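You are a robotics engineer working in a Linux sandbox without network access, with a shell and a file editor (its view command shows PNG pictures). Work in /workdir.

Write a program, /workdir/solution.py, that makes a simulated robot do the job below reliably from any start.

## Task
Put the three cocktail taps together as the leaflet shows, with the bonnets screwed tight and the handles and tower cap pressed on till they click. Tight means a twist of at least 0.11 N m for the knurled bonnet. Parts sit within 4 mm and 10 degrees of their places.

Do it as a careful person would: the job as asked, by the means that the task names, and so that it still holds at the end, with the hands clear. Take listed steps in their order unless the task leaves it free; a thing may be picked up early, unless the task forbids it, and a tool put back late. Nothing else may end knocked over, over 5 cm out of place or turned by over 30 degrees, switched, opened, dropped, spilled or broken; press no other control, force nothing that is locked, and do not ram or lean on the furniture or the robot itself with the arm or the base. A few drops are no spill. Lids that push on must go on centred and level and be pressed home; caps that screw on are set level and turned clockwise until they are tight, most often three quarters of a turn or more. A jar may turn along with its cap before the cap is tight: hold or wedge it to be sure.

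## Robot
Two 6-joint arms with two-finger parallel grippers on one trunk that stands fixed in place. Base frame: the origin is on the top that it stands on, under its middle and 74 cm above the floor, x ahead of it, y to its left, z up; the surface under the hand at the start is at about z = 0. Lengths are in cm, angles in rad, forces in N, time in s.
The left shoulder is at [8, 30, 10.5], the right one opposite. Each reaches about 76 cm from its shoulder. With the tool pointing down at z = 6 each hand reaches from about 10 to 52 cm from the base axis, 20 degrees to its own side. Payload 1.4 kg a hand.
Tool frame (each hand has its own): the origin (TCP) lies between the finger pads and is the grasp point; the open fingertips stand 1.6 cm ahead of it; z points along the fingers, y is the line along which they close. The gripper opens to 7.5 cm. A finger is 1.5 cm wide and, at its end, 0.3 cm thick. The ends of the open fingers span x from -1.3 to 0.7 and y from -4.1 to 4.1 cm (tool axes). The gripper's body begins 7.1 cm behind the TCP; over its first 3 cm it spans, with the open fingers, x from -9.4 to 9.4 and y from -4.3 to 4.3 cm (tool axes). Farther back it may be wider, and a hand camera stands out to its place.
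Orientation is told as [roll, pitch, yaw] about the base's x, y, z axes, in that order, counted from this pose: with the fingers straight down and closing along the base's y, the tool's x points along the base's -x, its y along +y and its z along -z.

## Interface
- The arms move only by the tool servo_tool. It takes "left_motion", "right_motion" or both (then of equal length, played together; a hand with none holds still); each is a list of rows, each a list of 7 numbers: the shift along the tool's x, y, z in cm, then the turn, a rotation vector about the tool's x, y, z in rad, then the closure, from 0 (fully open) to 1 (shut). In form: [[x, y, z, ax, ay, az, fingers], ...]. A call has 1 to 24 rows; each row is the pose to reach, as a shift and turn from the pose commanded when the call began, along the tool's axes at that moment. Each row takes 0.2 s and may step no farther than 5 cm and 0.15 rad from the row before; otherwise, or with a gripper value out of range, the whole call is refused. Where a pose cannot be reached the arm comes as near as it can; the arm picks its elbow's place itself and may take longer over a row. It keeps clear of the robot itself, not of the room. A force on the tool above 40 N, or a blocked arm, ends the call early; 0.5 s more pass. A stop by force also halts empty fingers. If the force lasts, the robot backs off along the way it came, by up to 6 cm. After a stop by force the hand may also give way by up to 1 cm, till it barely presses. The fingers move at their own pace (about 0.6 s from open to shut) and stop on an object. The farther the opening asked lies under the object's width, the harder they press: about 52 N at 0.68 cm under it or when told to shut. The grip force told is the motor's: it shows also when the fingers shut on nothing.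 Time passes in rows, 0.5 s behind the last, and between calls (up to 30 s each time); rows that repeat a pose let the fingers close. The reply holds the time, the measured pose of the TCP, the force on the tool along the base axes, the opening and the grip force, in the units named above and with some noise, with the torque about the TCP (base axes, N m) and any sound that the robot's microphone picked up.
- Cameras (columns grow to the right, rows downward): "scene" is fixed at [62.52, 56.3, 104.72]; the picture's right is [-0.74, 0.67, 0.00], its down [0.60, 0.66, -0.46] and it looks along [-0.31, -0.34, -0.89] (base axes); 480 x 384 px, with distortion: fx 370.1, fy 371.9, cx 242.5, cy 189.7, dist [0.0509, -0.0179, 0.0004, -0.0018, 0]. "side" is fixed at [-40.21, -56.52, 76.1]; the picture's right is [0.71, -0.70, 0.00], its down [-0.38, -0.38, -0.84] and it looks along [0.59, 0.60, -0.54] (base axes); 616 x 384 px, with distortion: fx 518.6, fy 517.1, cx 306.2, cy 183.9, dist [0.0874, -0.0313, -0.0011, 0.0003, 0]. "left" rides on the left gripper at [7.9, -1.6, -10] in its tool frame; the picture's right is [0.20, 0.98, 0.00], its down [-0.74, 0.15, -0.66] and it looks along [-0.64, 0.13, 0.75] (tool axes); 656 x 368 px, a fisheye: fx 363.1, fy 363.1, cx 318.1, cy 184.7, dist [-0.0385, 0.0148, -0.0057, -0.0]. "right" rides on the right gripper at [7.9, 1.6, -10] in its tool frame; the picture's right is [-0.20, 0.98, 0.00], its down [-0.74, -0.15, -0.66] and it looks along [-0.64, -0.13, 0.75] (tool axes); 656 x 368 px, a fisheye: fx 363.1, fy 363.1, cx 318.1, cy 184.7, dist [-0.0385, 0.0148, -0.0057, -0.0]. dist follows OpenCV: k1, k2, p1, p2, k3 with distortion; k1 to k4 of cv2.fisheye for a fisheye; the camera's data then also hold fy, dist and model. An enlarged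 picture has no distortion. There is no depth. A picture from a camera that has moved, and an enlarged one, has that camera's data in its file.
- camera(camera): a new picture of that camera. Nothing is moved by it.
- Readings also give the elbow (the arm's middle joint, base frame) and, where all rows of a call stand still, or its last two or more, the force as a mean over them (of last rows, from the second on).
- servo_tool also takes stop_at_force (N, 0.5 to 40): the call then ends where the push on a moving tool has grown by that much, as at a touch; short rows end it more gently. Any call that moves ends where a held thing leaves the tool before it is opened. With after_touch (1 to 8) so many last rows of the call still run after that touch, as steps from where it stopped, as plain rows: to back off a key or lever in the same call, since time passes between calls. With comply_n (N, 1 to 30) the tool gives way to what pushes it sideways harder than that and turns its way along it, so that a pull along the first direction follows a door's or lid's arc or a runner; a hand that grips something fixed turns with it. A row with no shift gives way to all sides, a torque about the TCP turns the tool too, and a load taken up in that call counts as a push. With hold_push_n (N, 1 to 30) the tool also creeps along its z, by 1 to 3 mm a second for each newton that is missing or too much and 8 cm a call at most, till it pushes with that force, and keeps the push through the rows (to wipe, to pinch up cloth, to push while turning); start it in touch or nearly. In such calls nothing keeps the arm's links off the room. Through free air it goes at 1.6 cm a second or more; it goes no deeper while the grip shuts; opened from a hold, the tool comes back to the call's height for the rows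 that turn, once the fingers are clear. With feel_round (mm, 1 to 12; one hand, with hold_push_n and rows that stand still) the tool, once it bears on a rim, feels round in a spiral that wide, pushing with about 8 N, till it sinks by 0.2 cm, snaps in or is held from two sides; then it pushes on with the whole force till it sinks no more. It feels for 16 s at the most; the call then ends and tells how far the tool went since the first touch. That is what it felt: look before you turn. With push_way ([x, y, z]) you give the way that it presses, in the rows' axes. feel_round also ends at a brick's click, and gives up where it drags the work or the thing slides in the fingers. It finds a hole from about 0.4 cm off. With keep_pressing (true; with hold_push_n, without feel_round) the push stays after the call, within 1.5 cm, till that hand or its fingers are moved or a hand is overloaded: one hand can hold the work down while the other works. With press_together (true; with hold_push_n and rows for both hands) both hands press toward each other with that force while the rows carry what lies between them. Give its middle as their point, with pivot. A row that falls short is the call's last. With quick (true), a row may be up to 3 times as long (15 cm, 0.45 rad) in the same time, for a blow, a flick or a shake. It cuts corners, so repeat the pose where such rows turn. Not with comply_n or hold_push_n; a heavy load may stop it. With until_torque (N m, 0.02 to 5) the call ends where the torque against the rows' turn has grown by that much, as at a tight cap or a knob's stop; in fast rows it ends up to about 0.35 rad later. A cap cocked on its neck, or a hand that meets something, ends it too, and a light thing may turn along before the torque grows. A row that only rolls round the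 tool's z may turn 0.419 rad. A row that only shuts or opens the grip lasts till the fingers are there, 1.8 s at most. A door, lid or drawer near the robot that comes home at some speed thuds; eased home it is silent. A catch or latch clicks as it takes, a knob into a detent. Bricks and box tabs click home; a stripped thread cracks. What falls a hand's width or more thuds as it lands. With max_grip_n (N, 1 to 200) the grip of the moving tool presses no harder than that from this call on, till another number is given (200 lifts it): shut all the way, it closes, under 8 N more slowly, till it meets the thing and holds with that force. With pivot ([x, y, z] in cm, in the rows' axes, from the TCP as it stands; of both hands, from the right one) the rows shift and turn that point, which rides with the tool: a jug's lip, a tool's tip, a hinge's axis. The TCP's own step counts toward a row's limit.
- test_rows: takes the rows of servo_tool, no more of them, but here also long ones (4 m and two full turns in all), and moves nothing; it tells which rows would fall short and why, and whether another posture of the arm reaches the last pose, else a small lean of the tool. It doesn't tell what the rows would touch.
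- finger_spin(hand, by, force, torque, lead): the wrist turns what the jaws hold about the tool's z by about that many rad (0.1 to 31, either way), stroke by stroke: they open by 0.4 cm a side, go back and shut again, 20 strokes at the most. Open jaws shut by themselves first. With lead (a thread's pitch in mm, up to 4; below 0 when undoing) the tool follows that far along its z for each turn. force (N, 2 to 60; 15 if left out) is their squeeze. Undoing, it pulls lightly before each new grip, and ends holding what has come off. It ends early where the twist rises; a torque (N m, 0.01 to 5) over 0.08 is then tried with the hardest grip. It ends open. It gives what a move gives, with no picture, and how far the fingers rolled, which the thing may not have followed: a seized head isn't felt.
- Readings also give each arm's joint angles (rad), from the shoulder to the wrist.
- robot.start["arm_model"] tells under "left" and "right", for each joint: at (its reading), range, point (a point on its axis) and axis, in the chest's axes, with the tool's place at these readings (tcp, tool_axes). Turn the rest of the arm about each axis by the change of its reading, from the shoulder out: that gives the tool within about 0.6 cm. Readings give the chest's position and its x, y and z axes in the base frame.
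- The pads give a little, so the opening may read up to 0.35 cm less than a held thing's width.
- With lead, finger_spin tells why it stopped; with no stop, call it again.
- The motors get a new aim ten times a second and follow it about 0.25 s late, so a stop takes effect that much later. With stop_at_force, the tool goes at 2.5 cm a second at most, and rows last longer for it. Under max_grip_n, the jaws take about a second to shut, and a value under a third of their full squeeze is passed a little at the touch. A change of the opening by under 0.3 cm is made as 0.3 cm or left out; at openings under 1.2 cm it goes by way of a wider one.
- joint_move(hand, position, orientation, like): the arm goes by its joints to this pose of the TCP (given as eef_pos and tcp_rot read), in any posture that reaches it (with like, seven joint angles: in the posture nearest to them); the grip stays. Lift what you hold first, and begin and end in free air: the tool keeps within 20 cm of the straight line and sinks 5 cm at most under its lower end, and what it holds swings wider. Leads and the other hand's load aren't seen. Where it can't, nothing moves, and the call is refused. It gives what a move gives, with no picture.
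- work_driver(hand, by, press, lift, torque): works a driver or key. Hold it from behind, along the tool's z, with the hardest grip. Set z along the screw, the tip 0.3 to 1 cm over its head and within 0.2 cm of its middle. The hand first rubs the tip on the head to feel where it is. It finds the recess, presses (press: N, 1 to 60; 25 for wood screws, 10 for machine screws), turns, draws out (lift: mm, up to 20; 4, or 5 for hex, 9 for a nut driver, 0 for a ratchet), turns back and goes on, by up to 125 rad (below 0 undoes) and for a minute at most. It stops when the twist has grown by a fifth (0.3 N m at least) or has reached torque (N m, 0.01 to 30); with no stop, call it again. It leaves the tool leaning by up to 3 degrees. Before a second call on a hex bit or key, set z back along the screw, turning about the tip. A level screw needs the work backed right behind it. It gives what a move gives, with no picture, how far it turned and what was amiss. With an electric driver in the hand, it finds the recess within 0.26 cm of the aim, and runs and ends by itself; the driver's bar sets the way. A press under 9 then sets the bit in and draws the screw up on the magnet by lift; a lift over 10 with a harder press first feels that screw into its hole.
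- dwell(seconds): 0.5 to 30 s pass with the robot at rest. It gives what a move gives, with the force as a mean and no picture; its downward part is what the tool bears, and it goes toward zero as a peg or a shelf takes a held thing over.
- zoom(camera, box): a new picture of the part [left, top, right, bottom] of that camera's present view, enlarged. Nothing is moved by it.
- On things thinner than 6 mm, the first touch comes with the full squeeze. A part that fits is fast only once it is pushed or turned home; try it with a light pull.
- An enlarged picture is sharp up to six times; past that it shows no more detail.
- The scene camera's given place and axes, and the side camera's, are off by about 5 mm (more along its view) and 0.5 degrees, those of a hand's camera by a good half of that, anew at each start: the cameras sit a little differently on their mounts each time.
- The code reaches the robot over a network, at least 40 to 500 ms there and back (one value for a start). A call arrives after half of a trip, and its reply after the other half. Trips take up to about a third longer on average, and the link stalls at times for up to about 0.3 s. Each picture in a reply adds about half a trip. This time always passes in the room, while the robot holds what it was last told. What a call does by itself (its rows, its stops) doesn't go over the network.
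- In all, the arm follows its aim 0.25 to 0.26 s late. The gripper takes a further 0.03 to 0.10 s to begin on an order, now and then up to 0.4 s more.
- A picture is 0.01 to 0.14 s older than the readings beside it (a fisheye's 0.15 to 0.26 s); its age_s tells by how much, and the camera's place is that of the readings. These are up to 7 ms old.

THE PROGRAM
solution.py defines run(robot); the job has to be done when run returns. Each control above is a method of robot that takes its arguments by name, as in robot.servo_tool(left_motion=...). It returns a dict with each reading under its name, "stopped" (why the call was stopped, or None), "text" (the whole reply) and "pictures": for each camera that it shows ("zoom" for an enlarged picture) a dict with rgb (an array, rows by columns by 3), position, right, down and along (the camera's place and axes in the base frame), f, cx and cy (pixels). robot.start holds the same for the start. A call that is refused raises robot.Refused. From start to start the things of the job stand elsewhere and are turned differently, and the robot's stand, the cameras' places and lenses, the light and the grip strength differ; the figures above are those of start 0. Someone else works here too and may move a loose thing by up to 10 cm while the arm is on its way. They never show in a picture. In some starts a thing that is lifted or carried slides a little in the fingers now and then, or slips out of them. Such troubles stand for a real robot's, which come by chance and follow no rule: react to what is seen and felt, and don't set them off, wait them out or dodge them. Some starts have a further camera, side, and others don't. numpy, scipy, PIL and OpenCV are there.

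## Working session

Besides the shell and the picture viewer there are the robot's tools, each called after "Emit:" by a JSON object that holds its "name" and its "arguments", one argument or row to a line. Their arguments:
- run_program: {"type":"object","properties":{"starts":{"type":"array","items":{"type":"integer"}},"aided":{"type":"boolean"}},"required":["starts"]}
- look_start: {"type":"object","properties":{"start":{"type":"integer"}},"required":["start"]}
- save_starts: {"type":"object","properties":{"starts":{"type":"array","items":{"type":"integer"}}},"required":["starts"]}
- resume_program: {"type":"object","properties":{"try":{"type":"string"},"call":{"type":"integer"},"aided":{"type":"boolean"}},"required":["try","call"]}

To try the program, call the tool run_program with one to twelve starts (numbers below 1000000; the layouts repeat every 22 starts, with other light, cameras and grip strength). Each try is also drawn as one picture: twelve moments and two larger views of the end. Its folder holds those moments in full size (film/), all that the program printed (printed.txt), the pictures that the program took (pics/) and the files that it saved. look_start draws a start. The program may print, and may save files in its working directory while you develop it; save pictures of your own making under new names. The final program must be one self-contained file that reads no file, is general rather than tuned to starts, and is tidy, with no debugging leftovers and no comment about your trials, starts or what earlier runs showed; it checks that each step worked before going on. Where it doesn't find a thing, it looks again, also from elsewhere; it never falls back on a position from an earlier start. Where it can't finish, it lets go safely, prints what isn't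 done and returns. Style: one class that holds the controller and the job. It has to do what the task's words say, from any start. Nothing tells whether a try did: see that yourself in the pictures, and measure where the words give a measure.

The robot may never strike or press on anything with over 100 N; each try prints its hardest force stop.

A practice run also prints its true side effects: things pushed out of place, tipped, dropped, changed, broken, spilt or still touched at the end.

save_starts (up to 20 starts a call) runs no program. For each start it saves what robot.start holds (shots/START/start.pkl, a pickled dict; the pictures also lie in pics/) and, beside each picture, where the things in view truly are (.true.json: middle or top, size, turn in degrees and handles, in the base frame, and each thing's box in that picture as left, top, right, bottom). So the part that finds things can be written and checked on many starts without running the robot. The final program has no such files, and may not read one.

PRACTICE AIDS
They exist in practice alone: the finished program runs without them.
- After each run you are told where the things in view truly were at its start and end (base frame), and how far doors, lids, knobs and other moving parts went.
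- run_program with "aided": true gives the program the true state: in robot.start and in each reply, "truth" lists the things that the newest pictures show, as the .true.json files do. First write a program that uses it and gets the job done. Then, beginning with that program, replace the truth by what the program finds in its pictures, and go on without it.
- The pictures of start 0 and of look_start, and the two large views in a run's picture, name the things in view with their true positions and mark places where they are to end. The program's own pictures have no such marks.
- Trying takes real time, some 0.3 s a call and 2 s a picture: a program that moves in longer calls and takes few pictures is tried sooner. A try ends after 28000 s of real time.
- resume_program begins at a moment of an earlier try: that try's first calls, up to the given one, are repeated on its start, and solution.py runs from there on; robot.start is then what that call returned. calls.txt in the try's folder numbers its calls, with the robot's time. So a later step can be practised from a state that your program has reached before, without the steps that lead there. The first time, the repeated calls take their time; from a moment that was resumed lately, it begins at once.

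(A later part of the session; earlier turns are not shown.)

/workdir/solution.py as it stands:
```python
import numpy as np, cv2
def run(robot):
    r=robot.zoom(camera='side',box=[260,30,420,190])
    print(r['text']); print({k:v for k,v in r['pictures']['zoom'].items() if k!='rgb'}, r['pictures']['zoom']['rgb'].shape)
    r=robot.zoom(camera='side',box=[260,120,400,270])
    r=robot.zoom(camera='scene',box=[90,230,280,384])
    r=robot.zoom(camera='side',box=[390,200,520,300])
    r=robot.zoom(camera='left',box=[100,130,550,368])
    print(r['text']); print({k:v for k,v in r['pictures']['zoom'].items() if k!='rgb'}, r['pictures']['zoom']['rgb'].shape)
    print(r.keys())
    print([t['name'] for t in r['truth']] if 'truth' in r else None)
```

View /workdir/view/m1.png

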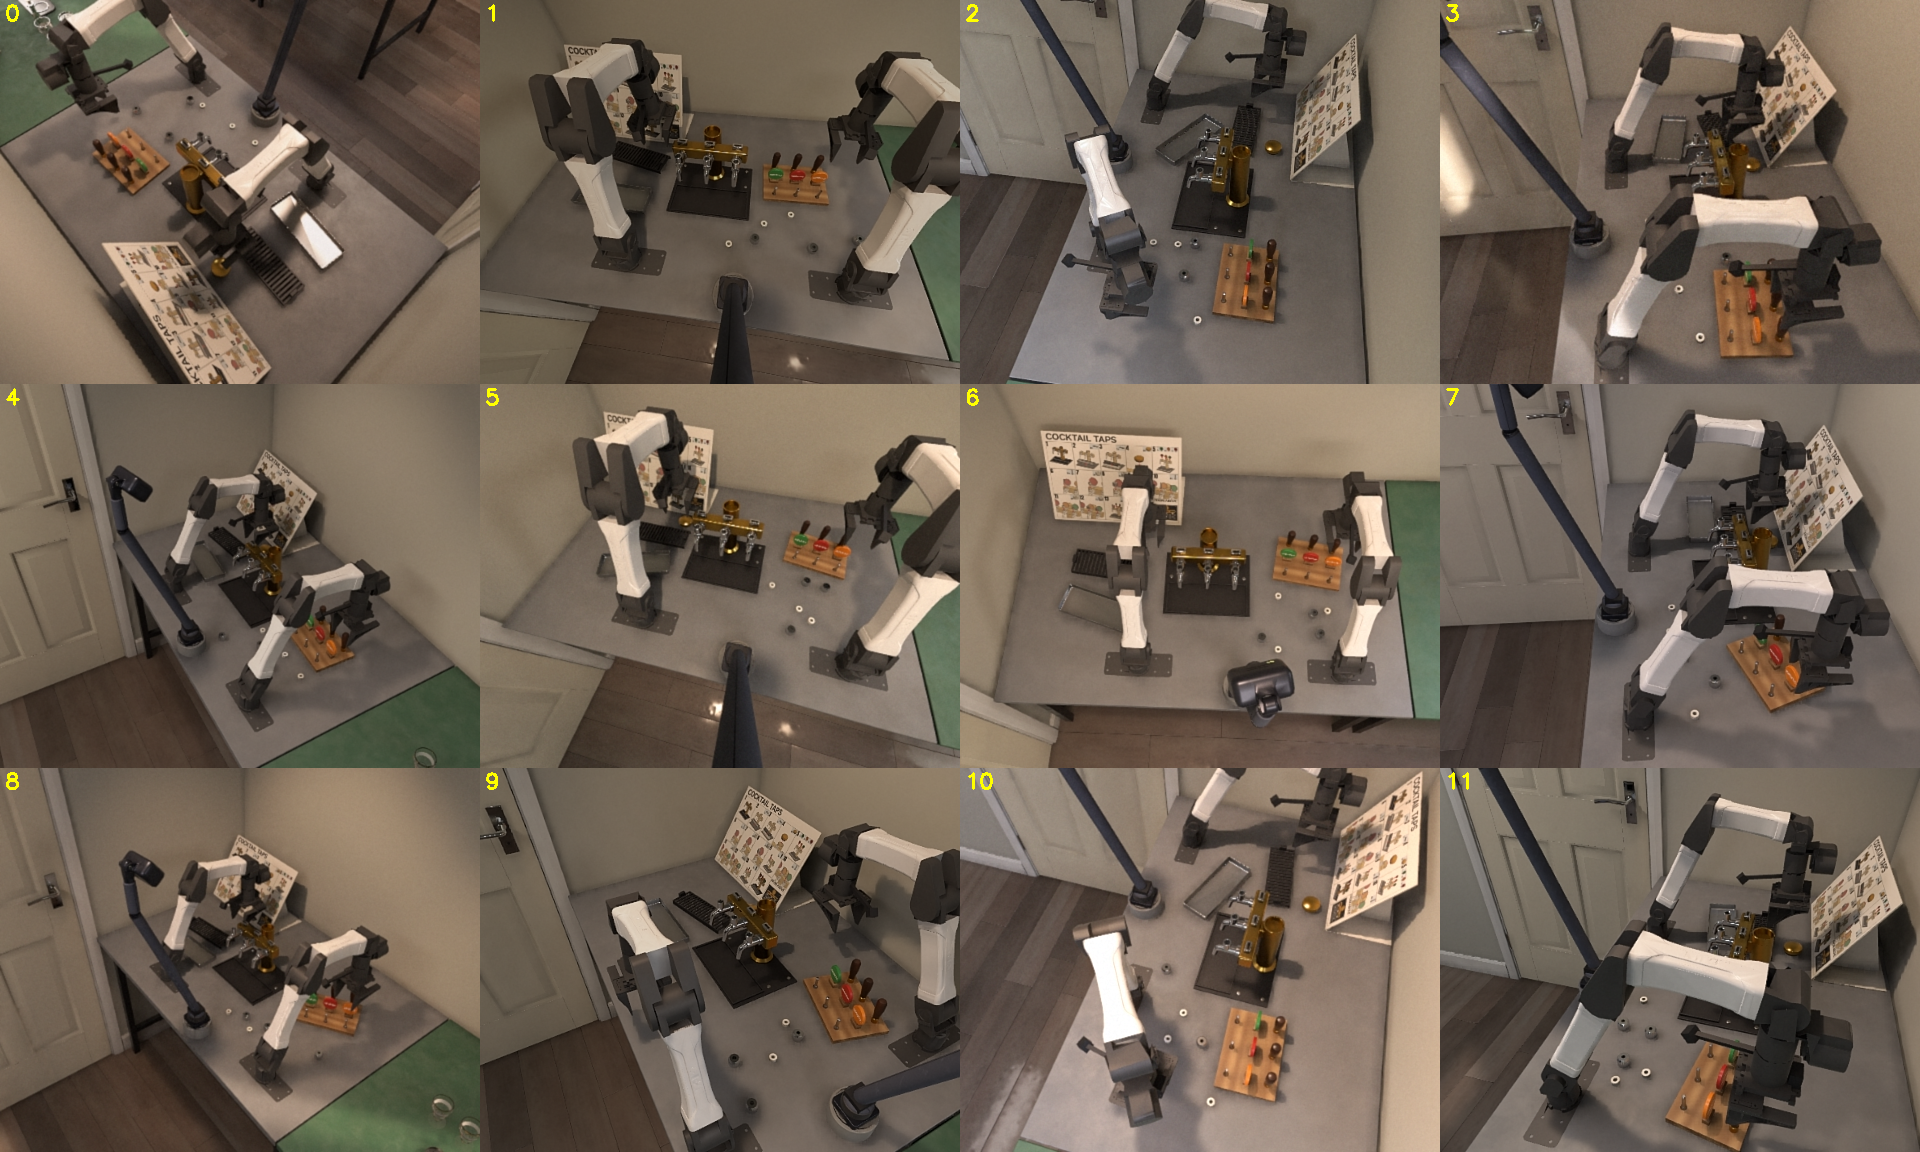

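```bash
cd /workdir; ls -R runs/003_start0; cat runs/003_start0/calls.txt
```

```text
runs/003_start0:
calls.txt
film
film.png
pics
printed.txt
solution.py

runs/003_start0/film:
00_0s.png
01_0s.png
02_0s.png
03_0s.png
04_0s.png
05_0s.png
06_1s.png
07_1s.png
08_1s.png
09_1s.png
10_1s.png
11_1s.png

runs/003_start0/pics:
000_left.json
000_left.png
000_right.json
000_right.png
000_scene.json
000_scene.png
000_side.json
000_side.png
001_zoom.json
001_zoom.png
002_zoom.json
002_zoom.png
003_zoom.json
003_zoom.png
004_zoom.json
004_zoom.png
005_zoom.json
005_zoom.png
1 0.1 s zoom
2 0.2 s zoom
3 0.3 s zoom
4 0.4 s zoom
5 0.6 s zoom
```

View /workdir/runs/003_start0/film.png

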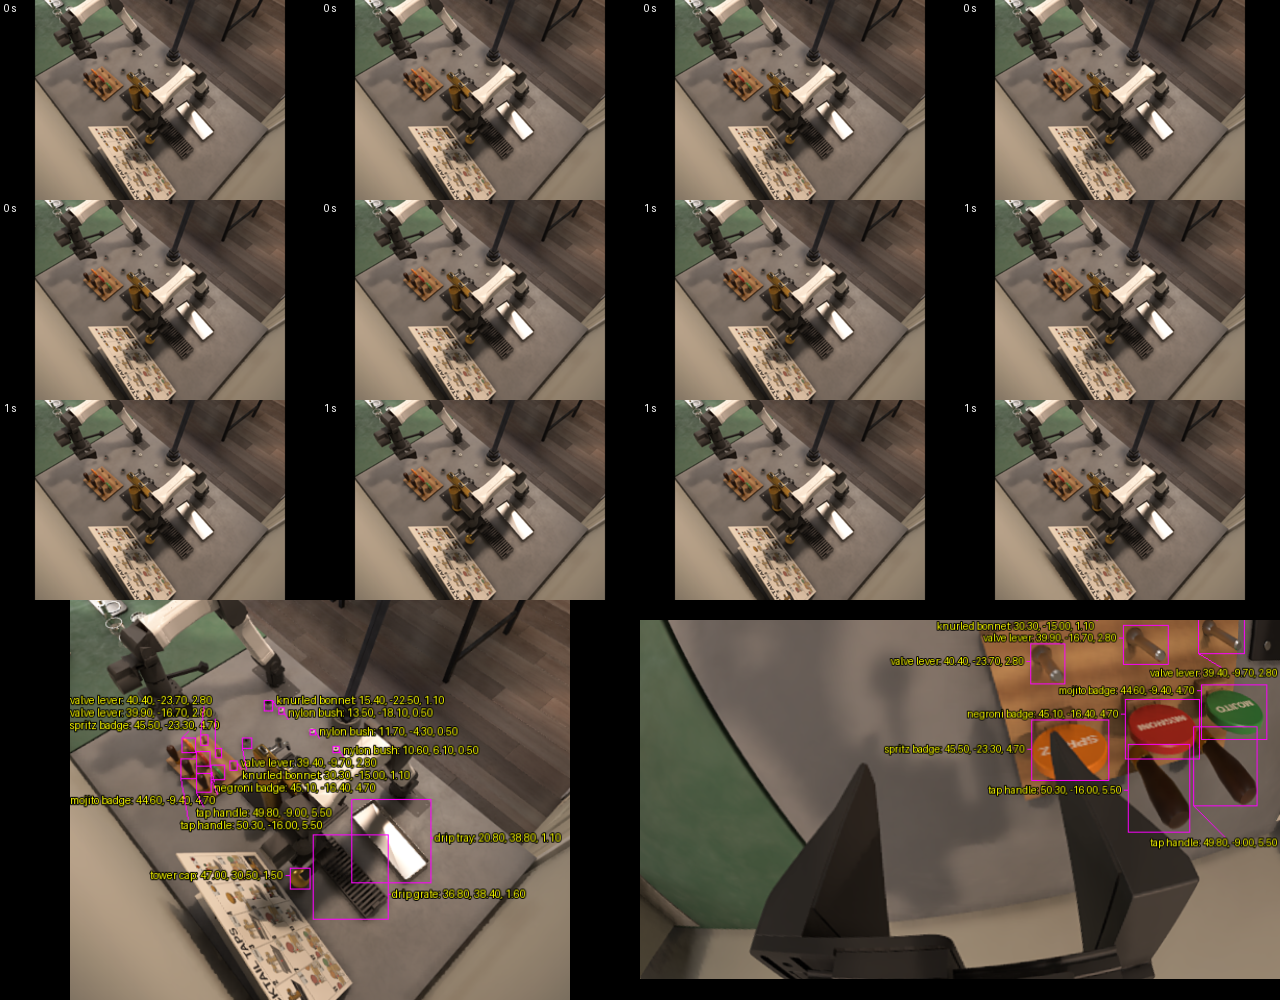

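```bash
cd /workdir; cat > tile.py <<'E'
import sys, cv2, numpy as np, glob
def tile(files,out,cols=3,w=None,label=True):
    ims=[cv2.imread(f) if isinstance(f,str) else f for f in files]
    if w: ims=[cv2.resize(i,(w,int(i.shape[0]*w/i.shape[1])),interpolation=cv2.INTER_AREA if w<i.shape[1] else cv2.INTER_CUBIC) for i in ims]
    H=max(i.shape[0] for i in ims); W=max(i.shape[1] for i in ims)
    o=[]
    for f,i in zip(files,ims):
        c=np.zeros((H,W,3),np.uint8); c[:i.shape[0],:i.shape[1]]=i
        if label and isinstance(f,str): cv2.putText(c,f.split('/')[-1][:-4],(4,16),0,0.5,(0,255,255),1)
        o.append(c)
    cols=min(cols,len(o))
    while len(o)%cols: o.append(np.zeros((H,W,3),np.uint8))
    cv2.imwrite(out,np.vstack([np.hstack(o[i:i+cols]) for i in range(0,len(o),cols)]))
if __name__=='__main__':
    out=sys.argv[1]; cols=int(sys.argv[2]); w=int(sys.argv[3]) or None
    tile(sys.argv[4:],out,cols,w)
E
python3 tile.py view/a.png 3 0 runs/003_start0/pics/00[1-5]_zoom.png
```

```text
(no output)
```

View /workdir/view/a.png

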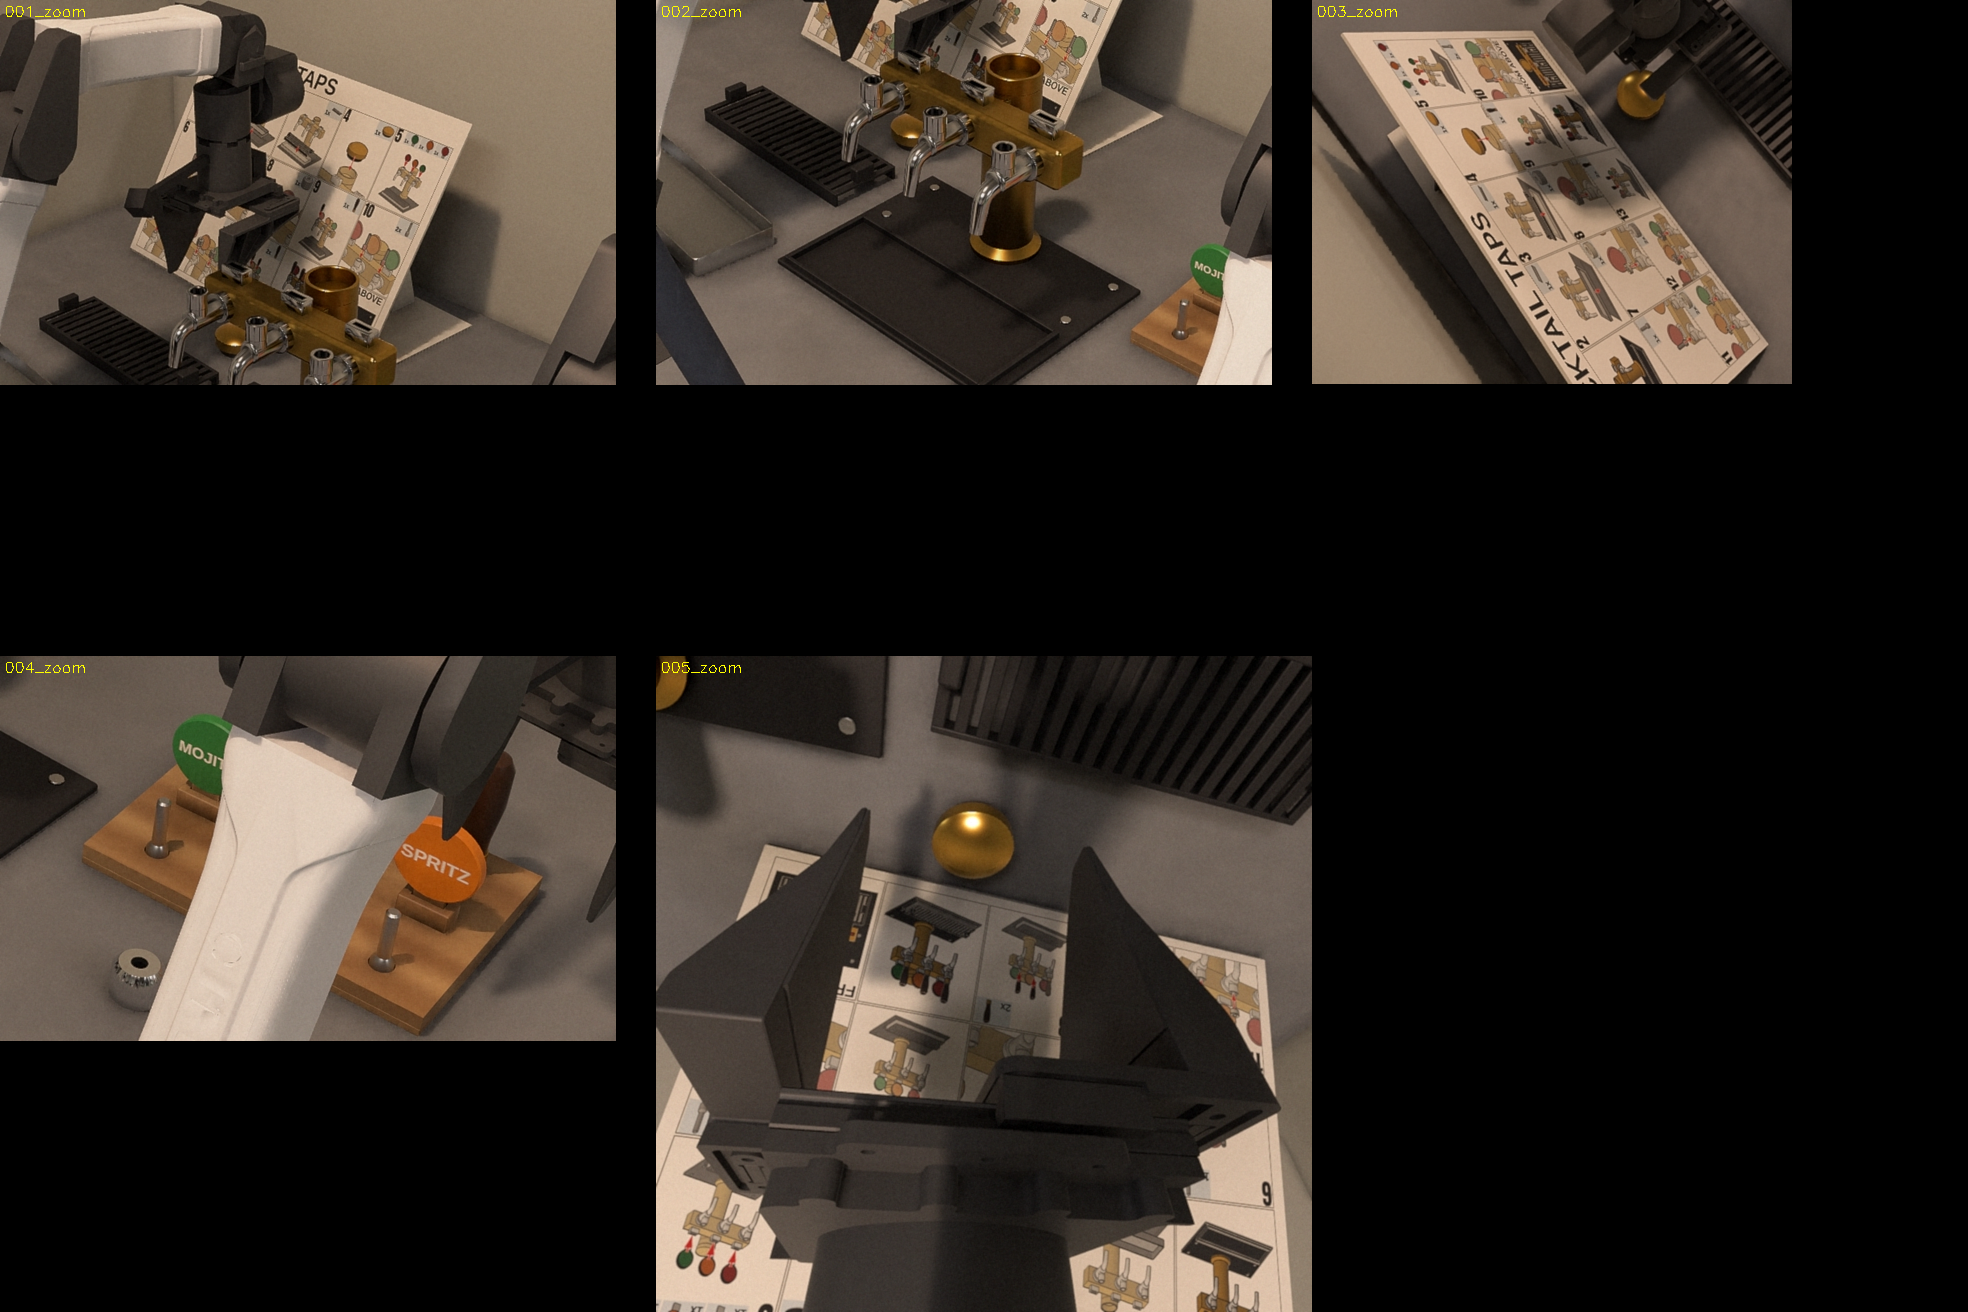

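```bash
cd /workdir; cat > lib0.py <<'E'
import numpy as np, cv2
from scipy.spatial.transform import Rotation as Rot
R0=np.diag([-1.,1.,-1.])
def rpy2R(r): return Rot.from_euler('xyz',r).as_matrix()@R0
def R2rpy(R): return Rot.from_matrix(R@R0.T).as_euler('xyz')
class Arm:
    def __init__(s,robot,h):
        s.r=robot; s.h=h; st=robot.start
        s.p=np.array(st[h+'_eef_pos'],float); s.R=rpy2R(st[h+'_tcp_rot']); s.g=0.; s.last=st
    def go(s,p=None,R=None,g=None,step=3.,hold=0,**kw):
        p=s.p if p is None else np.array(p,float); R=s.R if R is None else R
        g=s.g if g is None else g
        while True:
            d=s.R.T@(p-s.p); w=Rot.from_matrix(s.R.T@R).as_rotvec()
            n=max(1,int(np.ceil(max(np.linalg.norm(d)/step,np.linalg.norm(w)/0.14))))
            m=min(n,24-hold)
            rows=[[*(d*k/n),*(w*k/n),g] for k in range(1,m+1)]
            rows+=[rows[-1]]*hold
            rows=[[float(x) for x in r] for r in rows]
            s.last=s.r.servo_tool(**{s.h+'_motion':rows},**kw)
            s.p=s.p+s.R@(d*m/n); s.R=s.R@Rot.from_rotvec(w*m/n).as_matrix(); s.g=g
            if m==n or s.last['stopped']: return s.last
E
cat lib0.py > solution.py; cat >> solution.py <<'E'
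def run(robot):
    L=Arm(robot,'left')
    r=L.go([30,30,25]); print(r['text']); print(r.keys(), r['pictures'].keys() if 'pictures' in r else None)
    r=L.go([15,58,25],rpy2R([0,0,1.2])); print(r['text'])
    r=robot.camera(camera='scene'); print(r['text'])
    r=robot.zoom(camera='scene',box=[75,40,230,145])
    for x in (75,125,175):
      for y in (42,90):
        r=robot.zoom(camera='scene',box=[x,y,x+60,y+52])
E
```

```text
(no output)
```

Emit:
{"name": "run_program", "arguments": {
  "starts": [6],
  "aided": true
}}

```text
start 6: the program ran to its end; ended at 5 s after 10 calls; force stops 0; side effects: none; picture: runs/004_start6/film.png
truly, at the start (base frame, cm): drip tray middle [22.4, 43.2, 1.1], turned -107.0 degrees; drip grate middle [37.2, 42.0, 1.6], turned -97.0 degrees; negroni badge middle [40.6, -21.6, 4.7], turned -99.0 degrees; valve lever middle [36.5, -13.9, 2.8], turned -99.0 degrees; nylon bush middle [29.1, -11.8, 0.5], turned -92.0 degrees; spritz badge middle [39.5, -28.5, 4.7], turned -99.0 degrees; valve lever middle [35.4, -20.8, 2.8], turned -99.0 degrees; nylon bush middle [12.0, -11.4, 0.5], turned -74.0 degrees; mojito badge middle [41.7, -14.7, 4.7], turned -99.0 degrees; valve lever middle [34.4, -27.7, 2.8], turned -99.0 degrees; nylon bush middle [24.8, -26.9, 0.5], turned -80.0 degrees; tower cap middle [48.1, 35.6, 1.5], turned -78.0 degrees; knurled bonnet middle [15.3, -6.5, 1.1], turned -101.0 degrees; tap handle middle [46.8, -15.5, 5.5], turned -99.0 degrees; knurled bonnet middle [17.1, -24.2, 1.1], turned -96.0 degrees; tap handle middle [45.7, -22.4, 5.5], turned -99.0 degrees
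truly, at the end (base frame, cm): drip tray middle [22.4, 43.2, 1.1], turned -107.0 degrees; drip grate middle [37.2, 42.0, 1.6], turned -97.0 degrees; negroni badge middle [40.6, -21.6, 4.7], turned -99.0 degrees; valve lever middle [36.5, -13.9, 2.8], turned -99.0 degrees; nylon bush middle [29.1, -11.8, 0.5], turned -92.0 degrees; spritz badge middle [39.5, -28.5, 4.7], turned -99.0 degrees; valve lever middle [35.4, -20.8, 2.8], turned -99.0 degrees; nylon bush middle [12.0, -11.4, 0.5], turned -74.0 degrees; mojito badge middle [41.7, -14.7, 4.7], turned -99.0 degrees; valve lever middle [34.4, -27.7, 2.8], turned -99.0 degrees; nylon bush middle [24.8, -26.9, 0.5], turned -80.0 degrees; tower cap middle [48.1, 35.6, 1.5], turned -78.0 degrees; knurled bonnet middle [15.3, -6.5, 1.1], turned -101.0 degrees; tap handle middle [46.8, -15.5, 5.5], turned -99.0 degrees; knurled bonnet middle [17.1, -24.2, 1.1], turned -96.0 degrees; tap handle middle [45.7, -22.4, 5.5], turned -99.0 degrees
t: 1.2
left_eef_pos: [36.42, 29.68, 16.73]
left_tcp_rot: [-0.005, -0.003, 0.004]
left_wrist_force: [1.2, 0.1, -1.0]
left_ft_torque: [0.0, 0.0, 0.0]
left_width: 7.5
left_gripper_force: 0.0
left_joint angles: [0.005, 0.311, 0.0, 1.297, 1.532, 1.566, 0.009]
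left_elbow: [16.11, 29.9, 35.6]
left hand out of reach, approached as far as the arm can: row 3 (row 3: joint 4 at its end (1 is at the shoulder); short by 2.4 cm and 0.0 rad)
right_eef_pos: [39.86, -29.79, 13.09]
right_tcp_rot: [0.003, -0.005, -0.007]
right_wrist_force: [-0.5, 0.1, 0.2]
right_ft_torque: [-0.02, 0.01, 0.03]
right_width: 7.5
right_gripper_force: 0.0
right_joint angles: [0.003, 0.433, 0.0, 1.272, 1.431, 1.567, 0.01]
right_elbow: [19.1, -30.01, 34.5]
left joints allow a turn about the tool's z of: [2.094, -2.094]
chest position: [0.0, -0.0, 10.51]
chest axes: [[1.0, 0.0, 0.0], [0.0, 1.0, 0.0], [0.0, 0.0, 1.0]]
dict_keys(['stopped', 'text', 't', 'left_eef_pos', 'left_tcp_rot', 'left_wrist_force', 'left_ft_torque', 'left_width', 'left_gripper_force', 'left_joint angles', 'left_elbow', 'left hand out of reach, approached as far as the arm can', 'right_eef_pos', 'right_tcp_rot', 'right_wrist_force', 'right_ft_torque', 'right_width', 'right_gripper_force', 'right_joint angles', 'right_elbow', "left joints allow a turn about the tool's z of", 'chest position', 'chest axes', 'truth', 'pictures']) dict_keys([])
t: 4.0
left_eef_pos: [21.81, 56.92, 16.59]
left_tcp_rot: [-0.002, -0.007, 1.159]
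left_wrist_force: [-2.3, -3.3, -2.7]
left_ft_torque: [0.02, 0.01, -0.05]
left_width: 7.5
left_gripper_force: 0.0
left_joint angles: [-1.054, 0.339, 0.0, 1.264, 1.534, 1.569, 0.105]
left_elbow: [11.31, 39.41, 35.39]
left hand out of reach, approached as far as the arm can: row 11 (row 11: joint 4 at its end (1 is at the shoulder); short by 1.0 cm and 0.035 rad)
right_eef_pos: [39.86, -29.79, 13.09]
right_tcp_rot: [0.003, -0.005, -0.007]
right_wrist_force: [-1.0, 0.5, 0.2]
right_ft_torque: [0.0, -0.02, 0.0]
right_width: 7.5
right_gripper_force: 0.0
right_joint angles: [0.003, 0.433, 0.0, 1.272, 1.431, 1.567, 0.01]
right_elbow: [19.1, -30.01, 34.5]
left joints allow a turn about the tool's z of: [2.269, -1.92]
chest position: [0.0, -0.0, 10.51]
chest axes: [[1.0, 0.0001, 0.0], [-0.0001, 1.0, 0.0], [0.0, 0.0, 1.0]]
taken
```

```bash
cd /workdir; ls runs/004_start6/pics; python3 tile.py view/a.png 3 640 runs/004_start6/pics/00[2-8]_zoom.png runs/004_start6/pics/001*.png
```

```text
000_left.json
000_left.png
000_right.json
000_right.png
000_scene.json
000_scene.png
000_side.json
000_side.png
003_scene.json
003_scene.png
004_zoom.json
004_zoom.png
005_zoom.json
005_zoom.png
006_zoom.json
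006_zoom.png
007_zoom.json
007_zoom.png
008_zoom.json
008_zoom.png
009_zoom.json
009_zoom.png
010_zoom.json
010_zoom.png[ WARN:0@0.034] global loadsave.cpp:275 findDecoder imread_('runs/004_start6/pics/001*.png'): can't open/read file: check file path/integrity
Traceback (most recent call last):
  File "/workdir/tile.py", line 16, in <module>
    tile(sys.argv[4:],out,cols,w)
    ~~~~^^^^^^^^^^^^^^^^^^^^^^^^^
  File "/workdir/tile.py", line 4, in tile
    if w: ims=[cv2.resize(i,(w,int(i.shape[0]*w/i.shape[1])),interpolation=cv2.INTER_AREA if w<i.shape[1] else cv2.INTER_CUBIC) for i in ims]
                                   ^^^^^^^
AttributeError: 'NoneType' object has no attribute 'shape'
```

View /workdir/view/a.png

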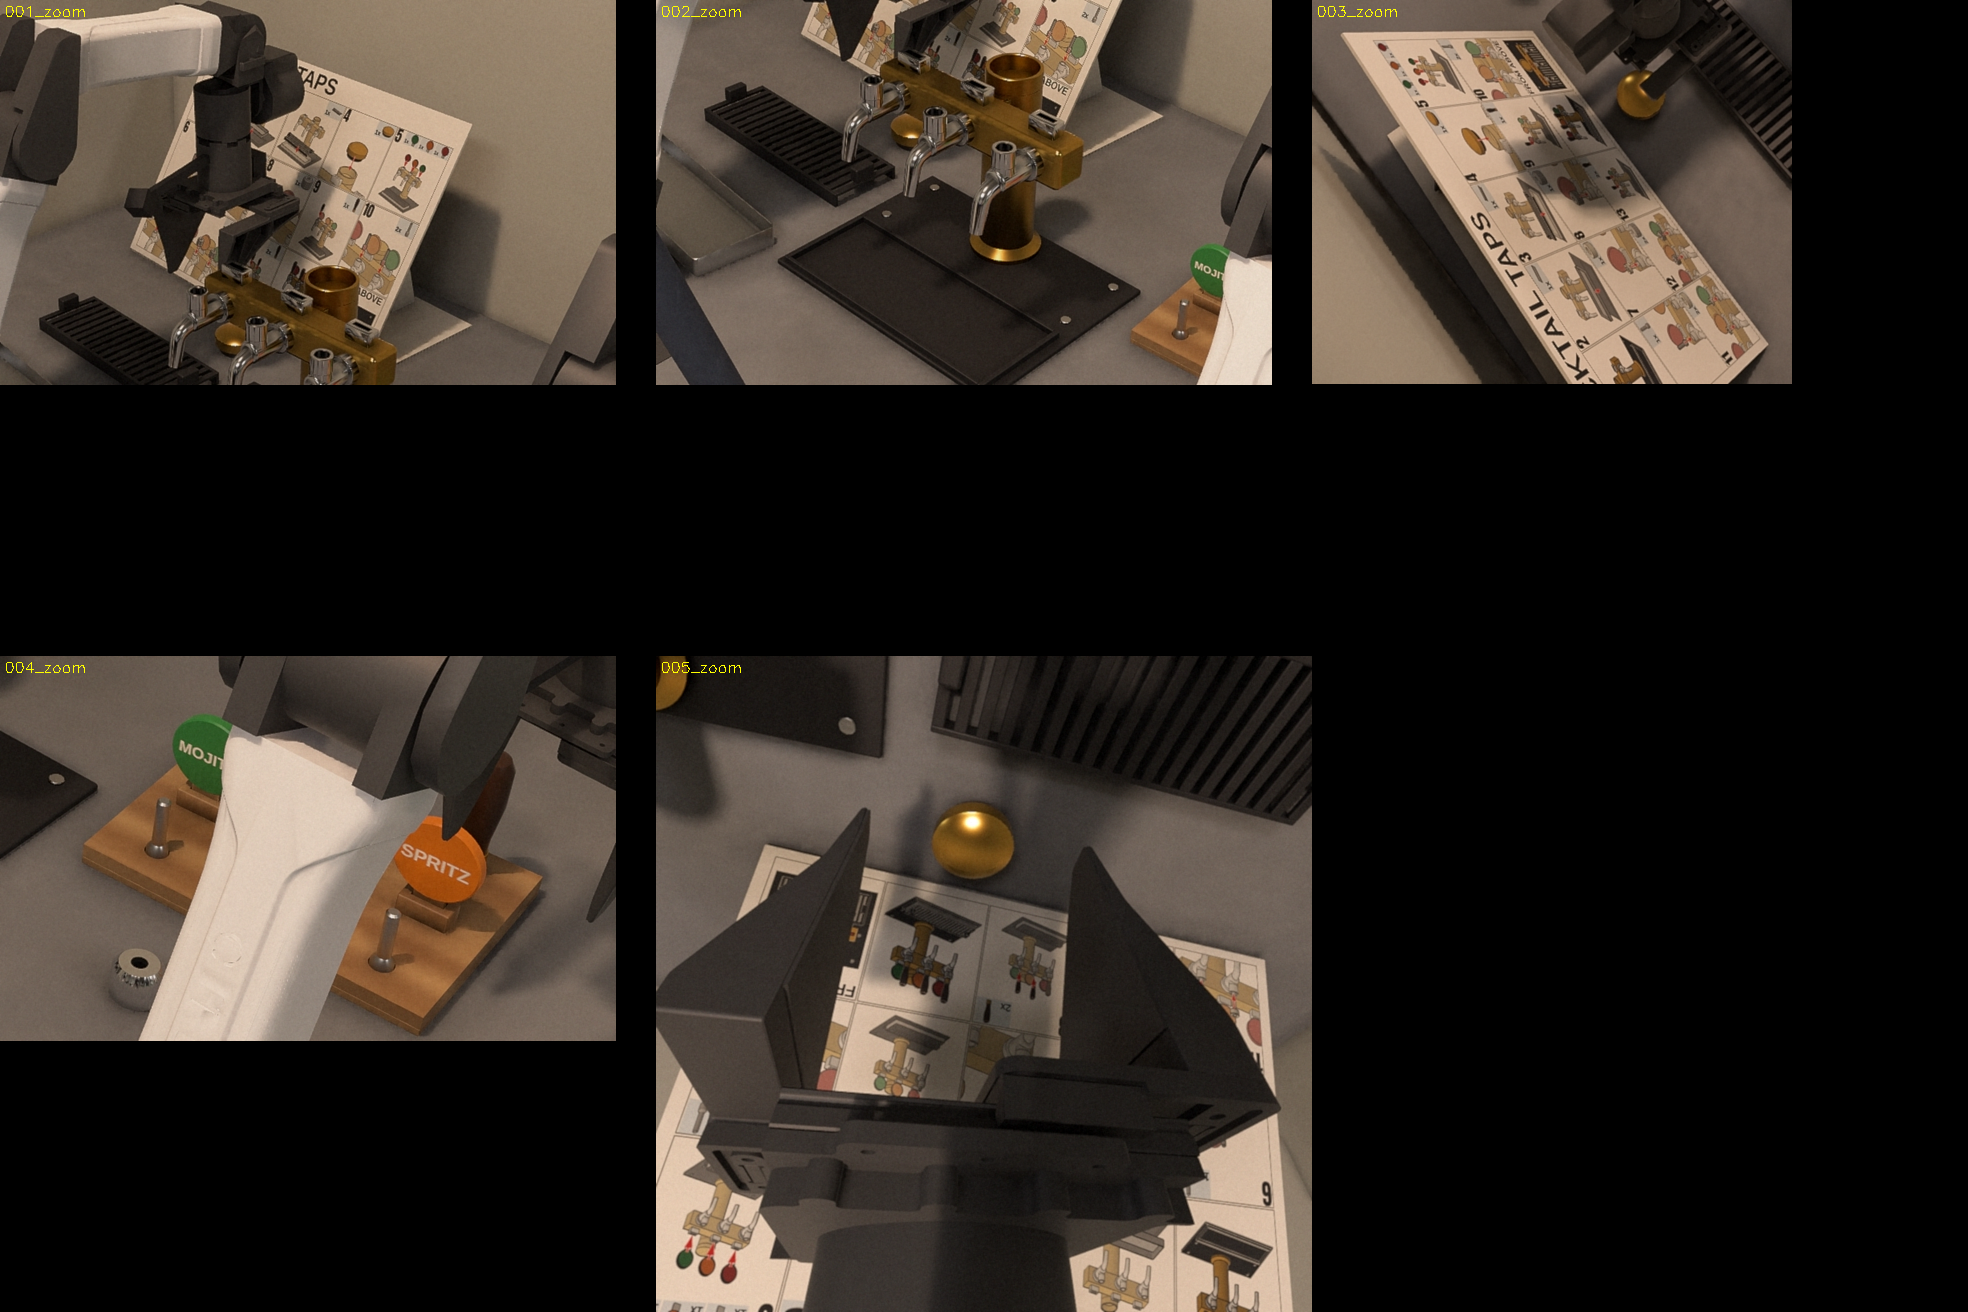

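```bash
cd /workdir; P=runs/004_start6/pics; python3 tile.py view/a.png 3 660 $P/005_zoom.png $P/007_zoom.png $P/009_zoom.png $P/006_zoom.png $P/008_zoom.png $P/010_zoom.png
```

```text
(no output)
```

View /workdir/view/a.png

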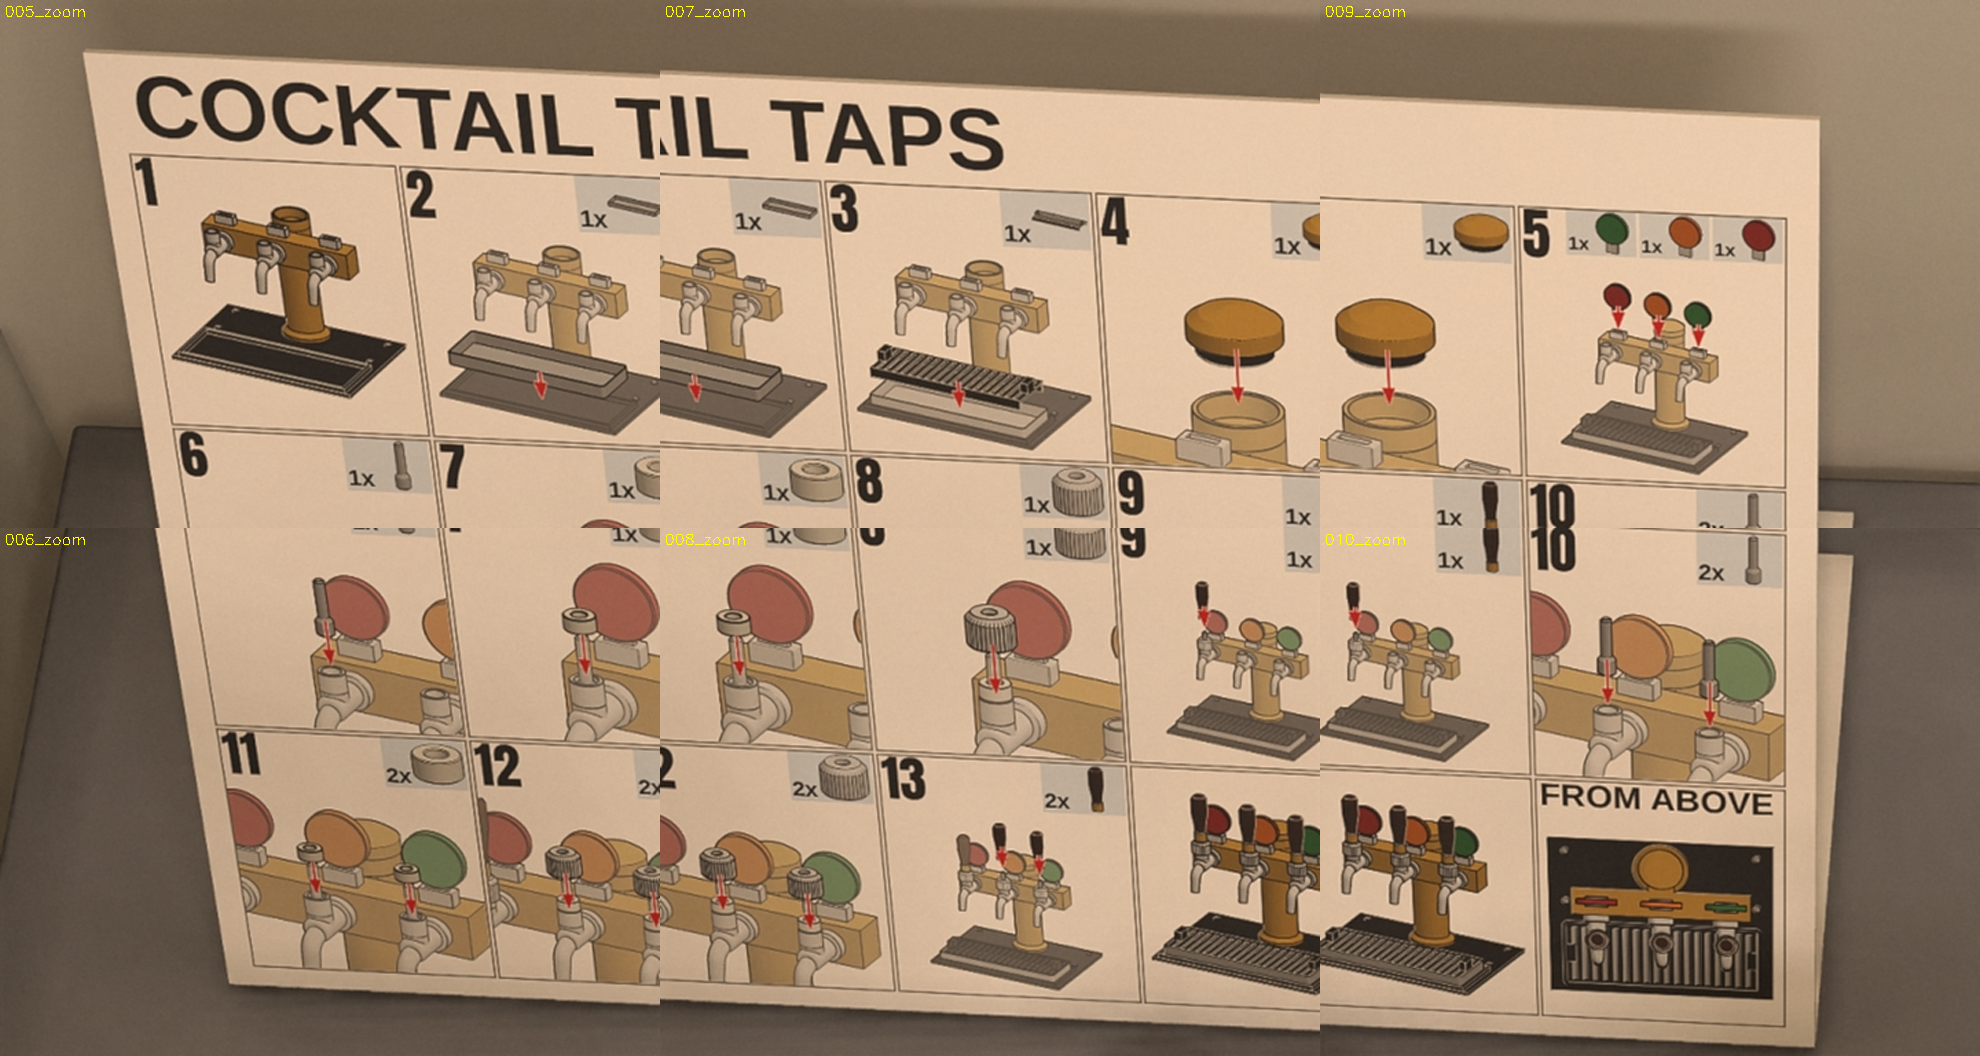

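```bash
cd /workdir; cat > kin.py <<'E'
import numpy as np, pickle
from scipy.spatial.transform import Rotation as Rot
from scipy.optimize import least_squares
R0=np.diag([-1.,1.,-1.])
def rpy2R(r): return Rot.from_euler('xyz',r).as_matrix()@R0
def R2rpy(R): return Rot.from_matrix(R@R0.T).as_euler('xyz')
def rod(a,t):
    K=np.array([[0,-a[2],a[1]],[a[2],0,-a[0]],[-a[1],a[0],0]])
    return np.eye(3)+np.sin(t)*K+(1-np.cos(t))*K@K
J=[0,1,3,4,5,6]
class Kin:
    def __init__(s,st,h):
        m=st['arm_model'][h]; c=np.array(st['chest position'])
        s.at=np.array(m['at'])[J]; s.rng=np.array(m['range'])[J]
        s.pt=np.array(m['point'])[J]+c; s.ax=np.array(m['axis'])[J]; s.ax/=np.linalg.norm(s.ax,axis=1)[:,None]
        s.tcp=np.array(m['tcp'])+c; s.R=Rot.from_matrix(np.array(m['tool_axes']).T).as_matrix()
    def fk(s,q,full=False):
        R=np.eye(3); t=np.zeros(3); P=[];A=[]
        for i in range(6):
            P.append(R@s.pt[i]+t); A.append(R@s.ax[i])
            Q=rod(s.ax[i],q[i]-s.at[i]); t=t+R@(s.pt[i]-Q@s.pt[i]); R=R@Q
        p=R@s.tcp+t; Rt=R@s.R
        return (p,Rt,np.array(P),np.array(A)) if full else (p,Rt)
    def ik(s,p,R,q=None,n=60):
        q=s.at.copy() if q is None else q.copy()
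        for _ in range(n):
            a,B,P,A=s.fk(q,True)
            e=np.r_[p-a,10*Rot.from_matrix(R@B.T).as_rotvec()]
            if np.abs(e).max()<1e-4: break
            Jm=np.vstack([np.cross(A,a-P).T,10*A.T])
            d=np.linalg.solve(Jm.T@Jm+0.05*np.eye(6),Jm.T@e)
            q=q+d*min(1,0.4/np.abs(d).max())
        marg=np.minimum(q-s.rng[:,0],s.rng[:,1]-q)
        return q,np.abs(e).max(),marg
if __name__=='__main__':
    st=pickle.load(open('shots/6/start.pkl','rb'))
    k=Kin(st,'left')
    print(k.fk(np.array([-1.054, 0.339, 1.264, 1.534, 1.569, 0.105])), R2rpy(k.fk(np.array([-1.054, 0.339, 1.264, 1.534, 1.569, 0.105]))[1]))
    for tilt in (0,10,15,20,30,45):
        out=[]
        for r in range(15,66,5):
            zs=[z for z in np.arange(0,45,.5) if (lambda a:a[1]<0.01 and a[2].min()>0)(k.ik(np.array([6+r,30,z]),rpy2R([0,-np.radians(tilt),0])))]
            out.append((r,float(min(zs)),float(max(zs))) if zs else (r,None))
        print(tilt,out)
E
python3 kin.py
cat lib0.py > solution.py; cat >> solution.py <<'E'
def proj(c,P):
    d=np.array(P,float)-c['position']; z=d@c['along']
    return c['cx']+c['f']*(d@c['right'])/z, c['cy']+c['f']*(d@c['down'])/z, z
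def ray(c,u,v,z):
    d=c['along']+c['right']*(u-c['cx'])/c['f']+c['down']*(v-c['cy'])/c['f']
    return c['position']+d*(z-c['position'][2])/d[2]
def zoom(robot,cam,P,half):
    c=robot.start['pictures'][cam]; u,v,z=proj(c,P); h=half*c['f']/z
    H,W=c['rgb'].shape[:2]; w=h*W/H
    return robot.zoom(camera=cam,box=[float(max(0,u-w)),float(max(0,v-h)),float(min(W,u+w)),float(min(H,v+h))])
def run(robot):
    L=Arm(robot,'left'); R=Arm(robot,'right')
    L.go([14,62,15],rpy2R([0,0,1.3])); R.go([14,-62,15],rpy2R([0,0,-1.3]))
    T={t['name']:t for t in robot.start['truth']}
    for cam in ('scene','side'):
        r=robot.camera(camera=cam); c=r['pictures'][cam]
        hsv=cv2.cvtColor(c['rgb'],cv2.COLOR_RGB2HSV)
        if cam=='scene':
            m=((hsv[...,0]>14)&(hsv[...,0]<26)&(hsv[...,1]>190)&(hsv[...,2]>50)).astype(np.uint8)
            m=cv2.dilate(m,np.ones((3,3)))
            n,l,s,ce=cv2.connectedComponentsWithStats(m); i=1+np.argmax(s[1:,4]); P=ray(c,*ce[i],12); print(P)
        zoom(robot,cam,P+[-3,0,-4],17)
        zoom(robot,cam,P+[-2,0,0],10)
        zoom(robot,cam,T['negroni badge']['centre'],10)
E
```

```text
(array([21.83865205, 56.8704768 , 16.56577812]), array([[-0.40032291, -0.91636634,  0.00378132],
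       [-0.91636426,  0.40033435,  0.00299283],
       [-0.00425632, -0.00226697, -0.99998837]])) [-0.00226699 -0.00425634  1.15892317]
0 [(15, 0.0, 16.5), (20, 0.0, 17.5), (25, 0.0, 17.5), (30, 0.0, 16.5), (35, 0.0, 14.5), (40, 0.0, 11.0), (45, 0.0, 5.0), (50, None), (55, None), (60, None), (65, None)]
10 [(15, 0.0, 19.5), (20, 0.0, 21.0), (25, 0.0, 21.5), (30, 0.0, 21.0), (35, 0.0, 19.5), (40, 0.0, 17.0), (45, 0.0, 12.5), (50, 0.0, 4.5), (55, None), (60, None), (65, None)]
15 [(15, 0.0, 21.0), (20, 0.0, 23.0), (25, 0.0, 23.5), (30, 0.0, 23.5), (35, 0.0, 22.5), (40, 0.0, 20.0), (45, 0.0, 16.0), (50, 0.0, 9.5), (55, None), (60, None), (65, None)]
20 [(15, 0.0, 22.5), (20, 0.0, 25.0), (25, 0.0, 25.5), (30, 0.0, 25.5), (35, 0.0, 25.0), (40, 0.0, 22.5), (45, 0.0, 19.0), (50, 0.0, 13.5), (55, 0.0, 3.0), (60, None), (65, None)]
30 [(15, 0.0, 26.5), (20, 0.0, 29.0), (25, 0.0, 30.0), (30, 0.0, 30.5), (35, 0.0, 30.0), (40, 0.0, 28.0), (45, 0.0, 25.0), (50, 0.0, 20.0), (55, 0.0, 13.0), (60, 0.0, 1.0), (65, None)]
45 [(15, 0.0, 33.0), (20, 0.0, 36.0), (25, 0.0, 37.0), (30, 0.0, 37.5), (35, 0.0, 37.0), (40, 0.0, 35.5), (45, 0.0, 33.0), (50, 0.0, 29.0), (55, 0.0, 24.0), (60, 0.0, 17.0), (65, 0.0, 6.0)]
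```

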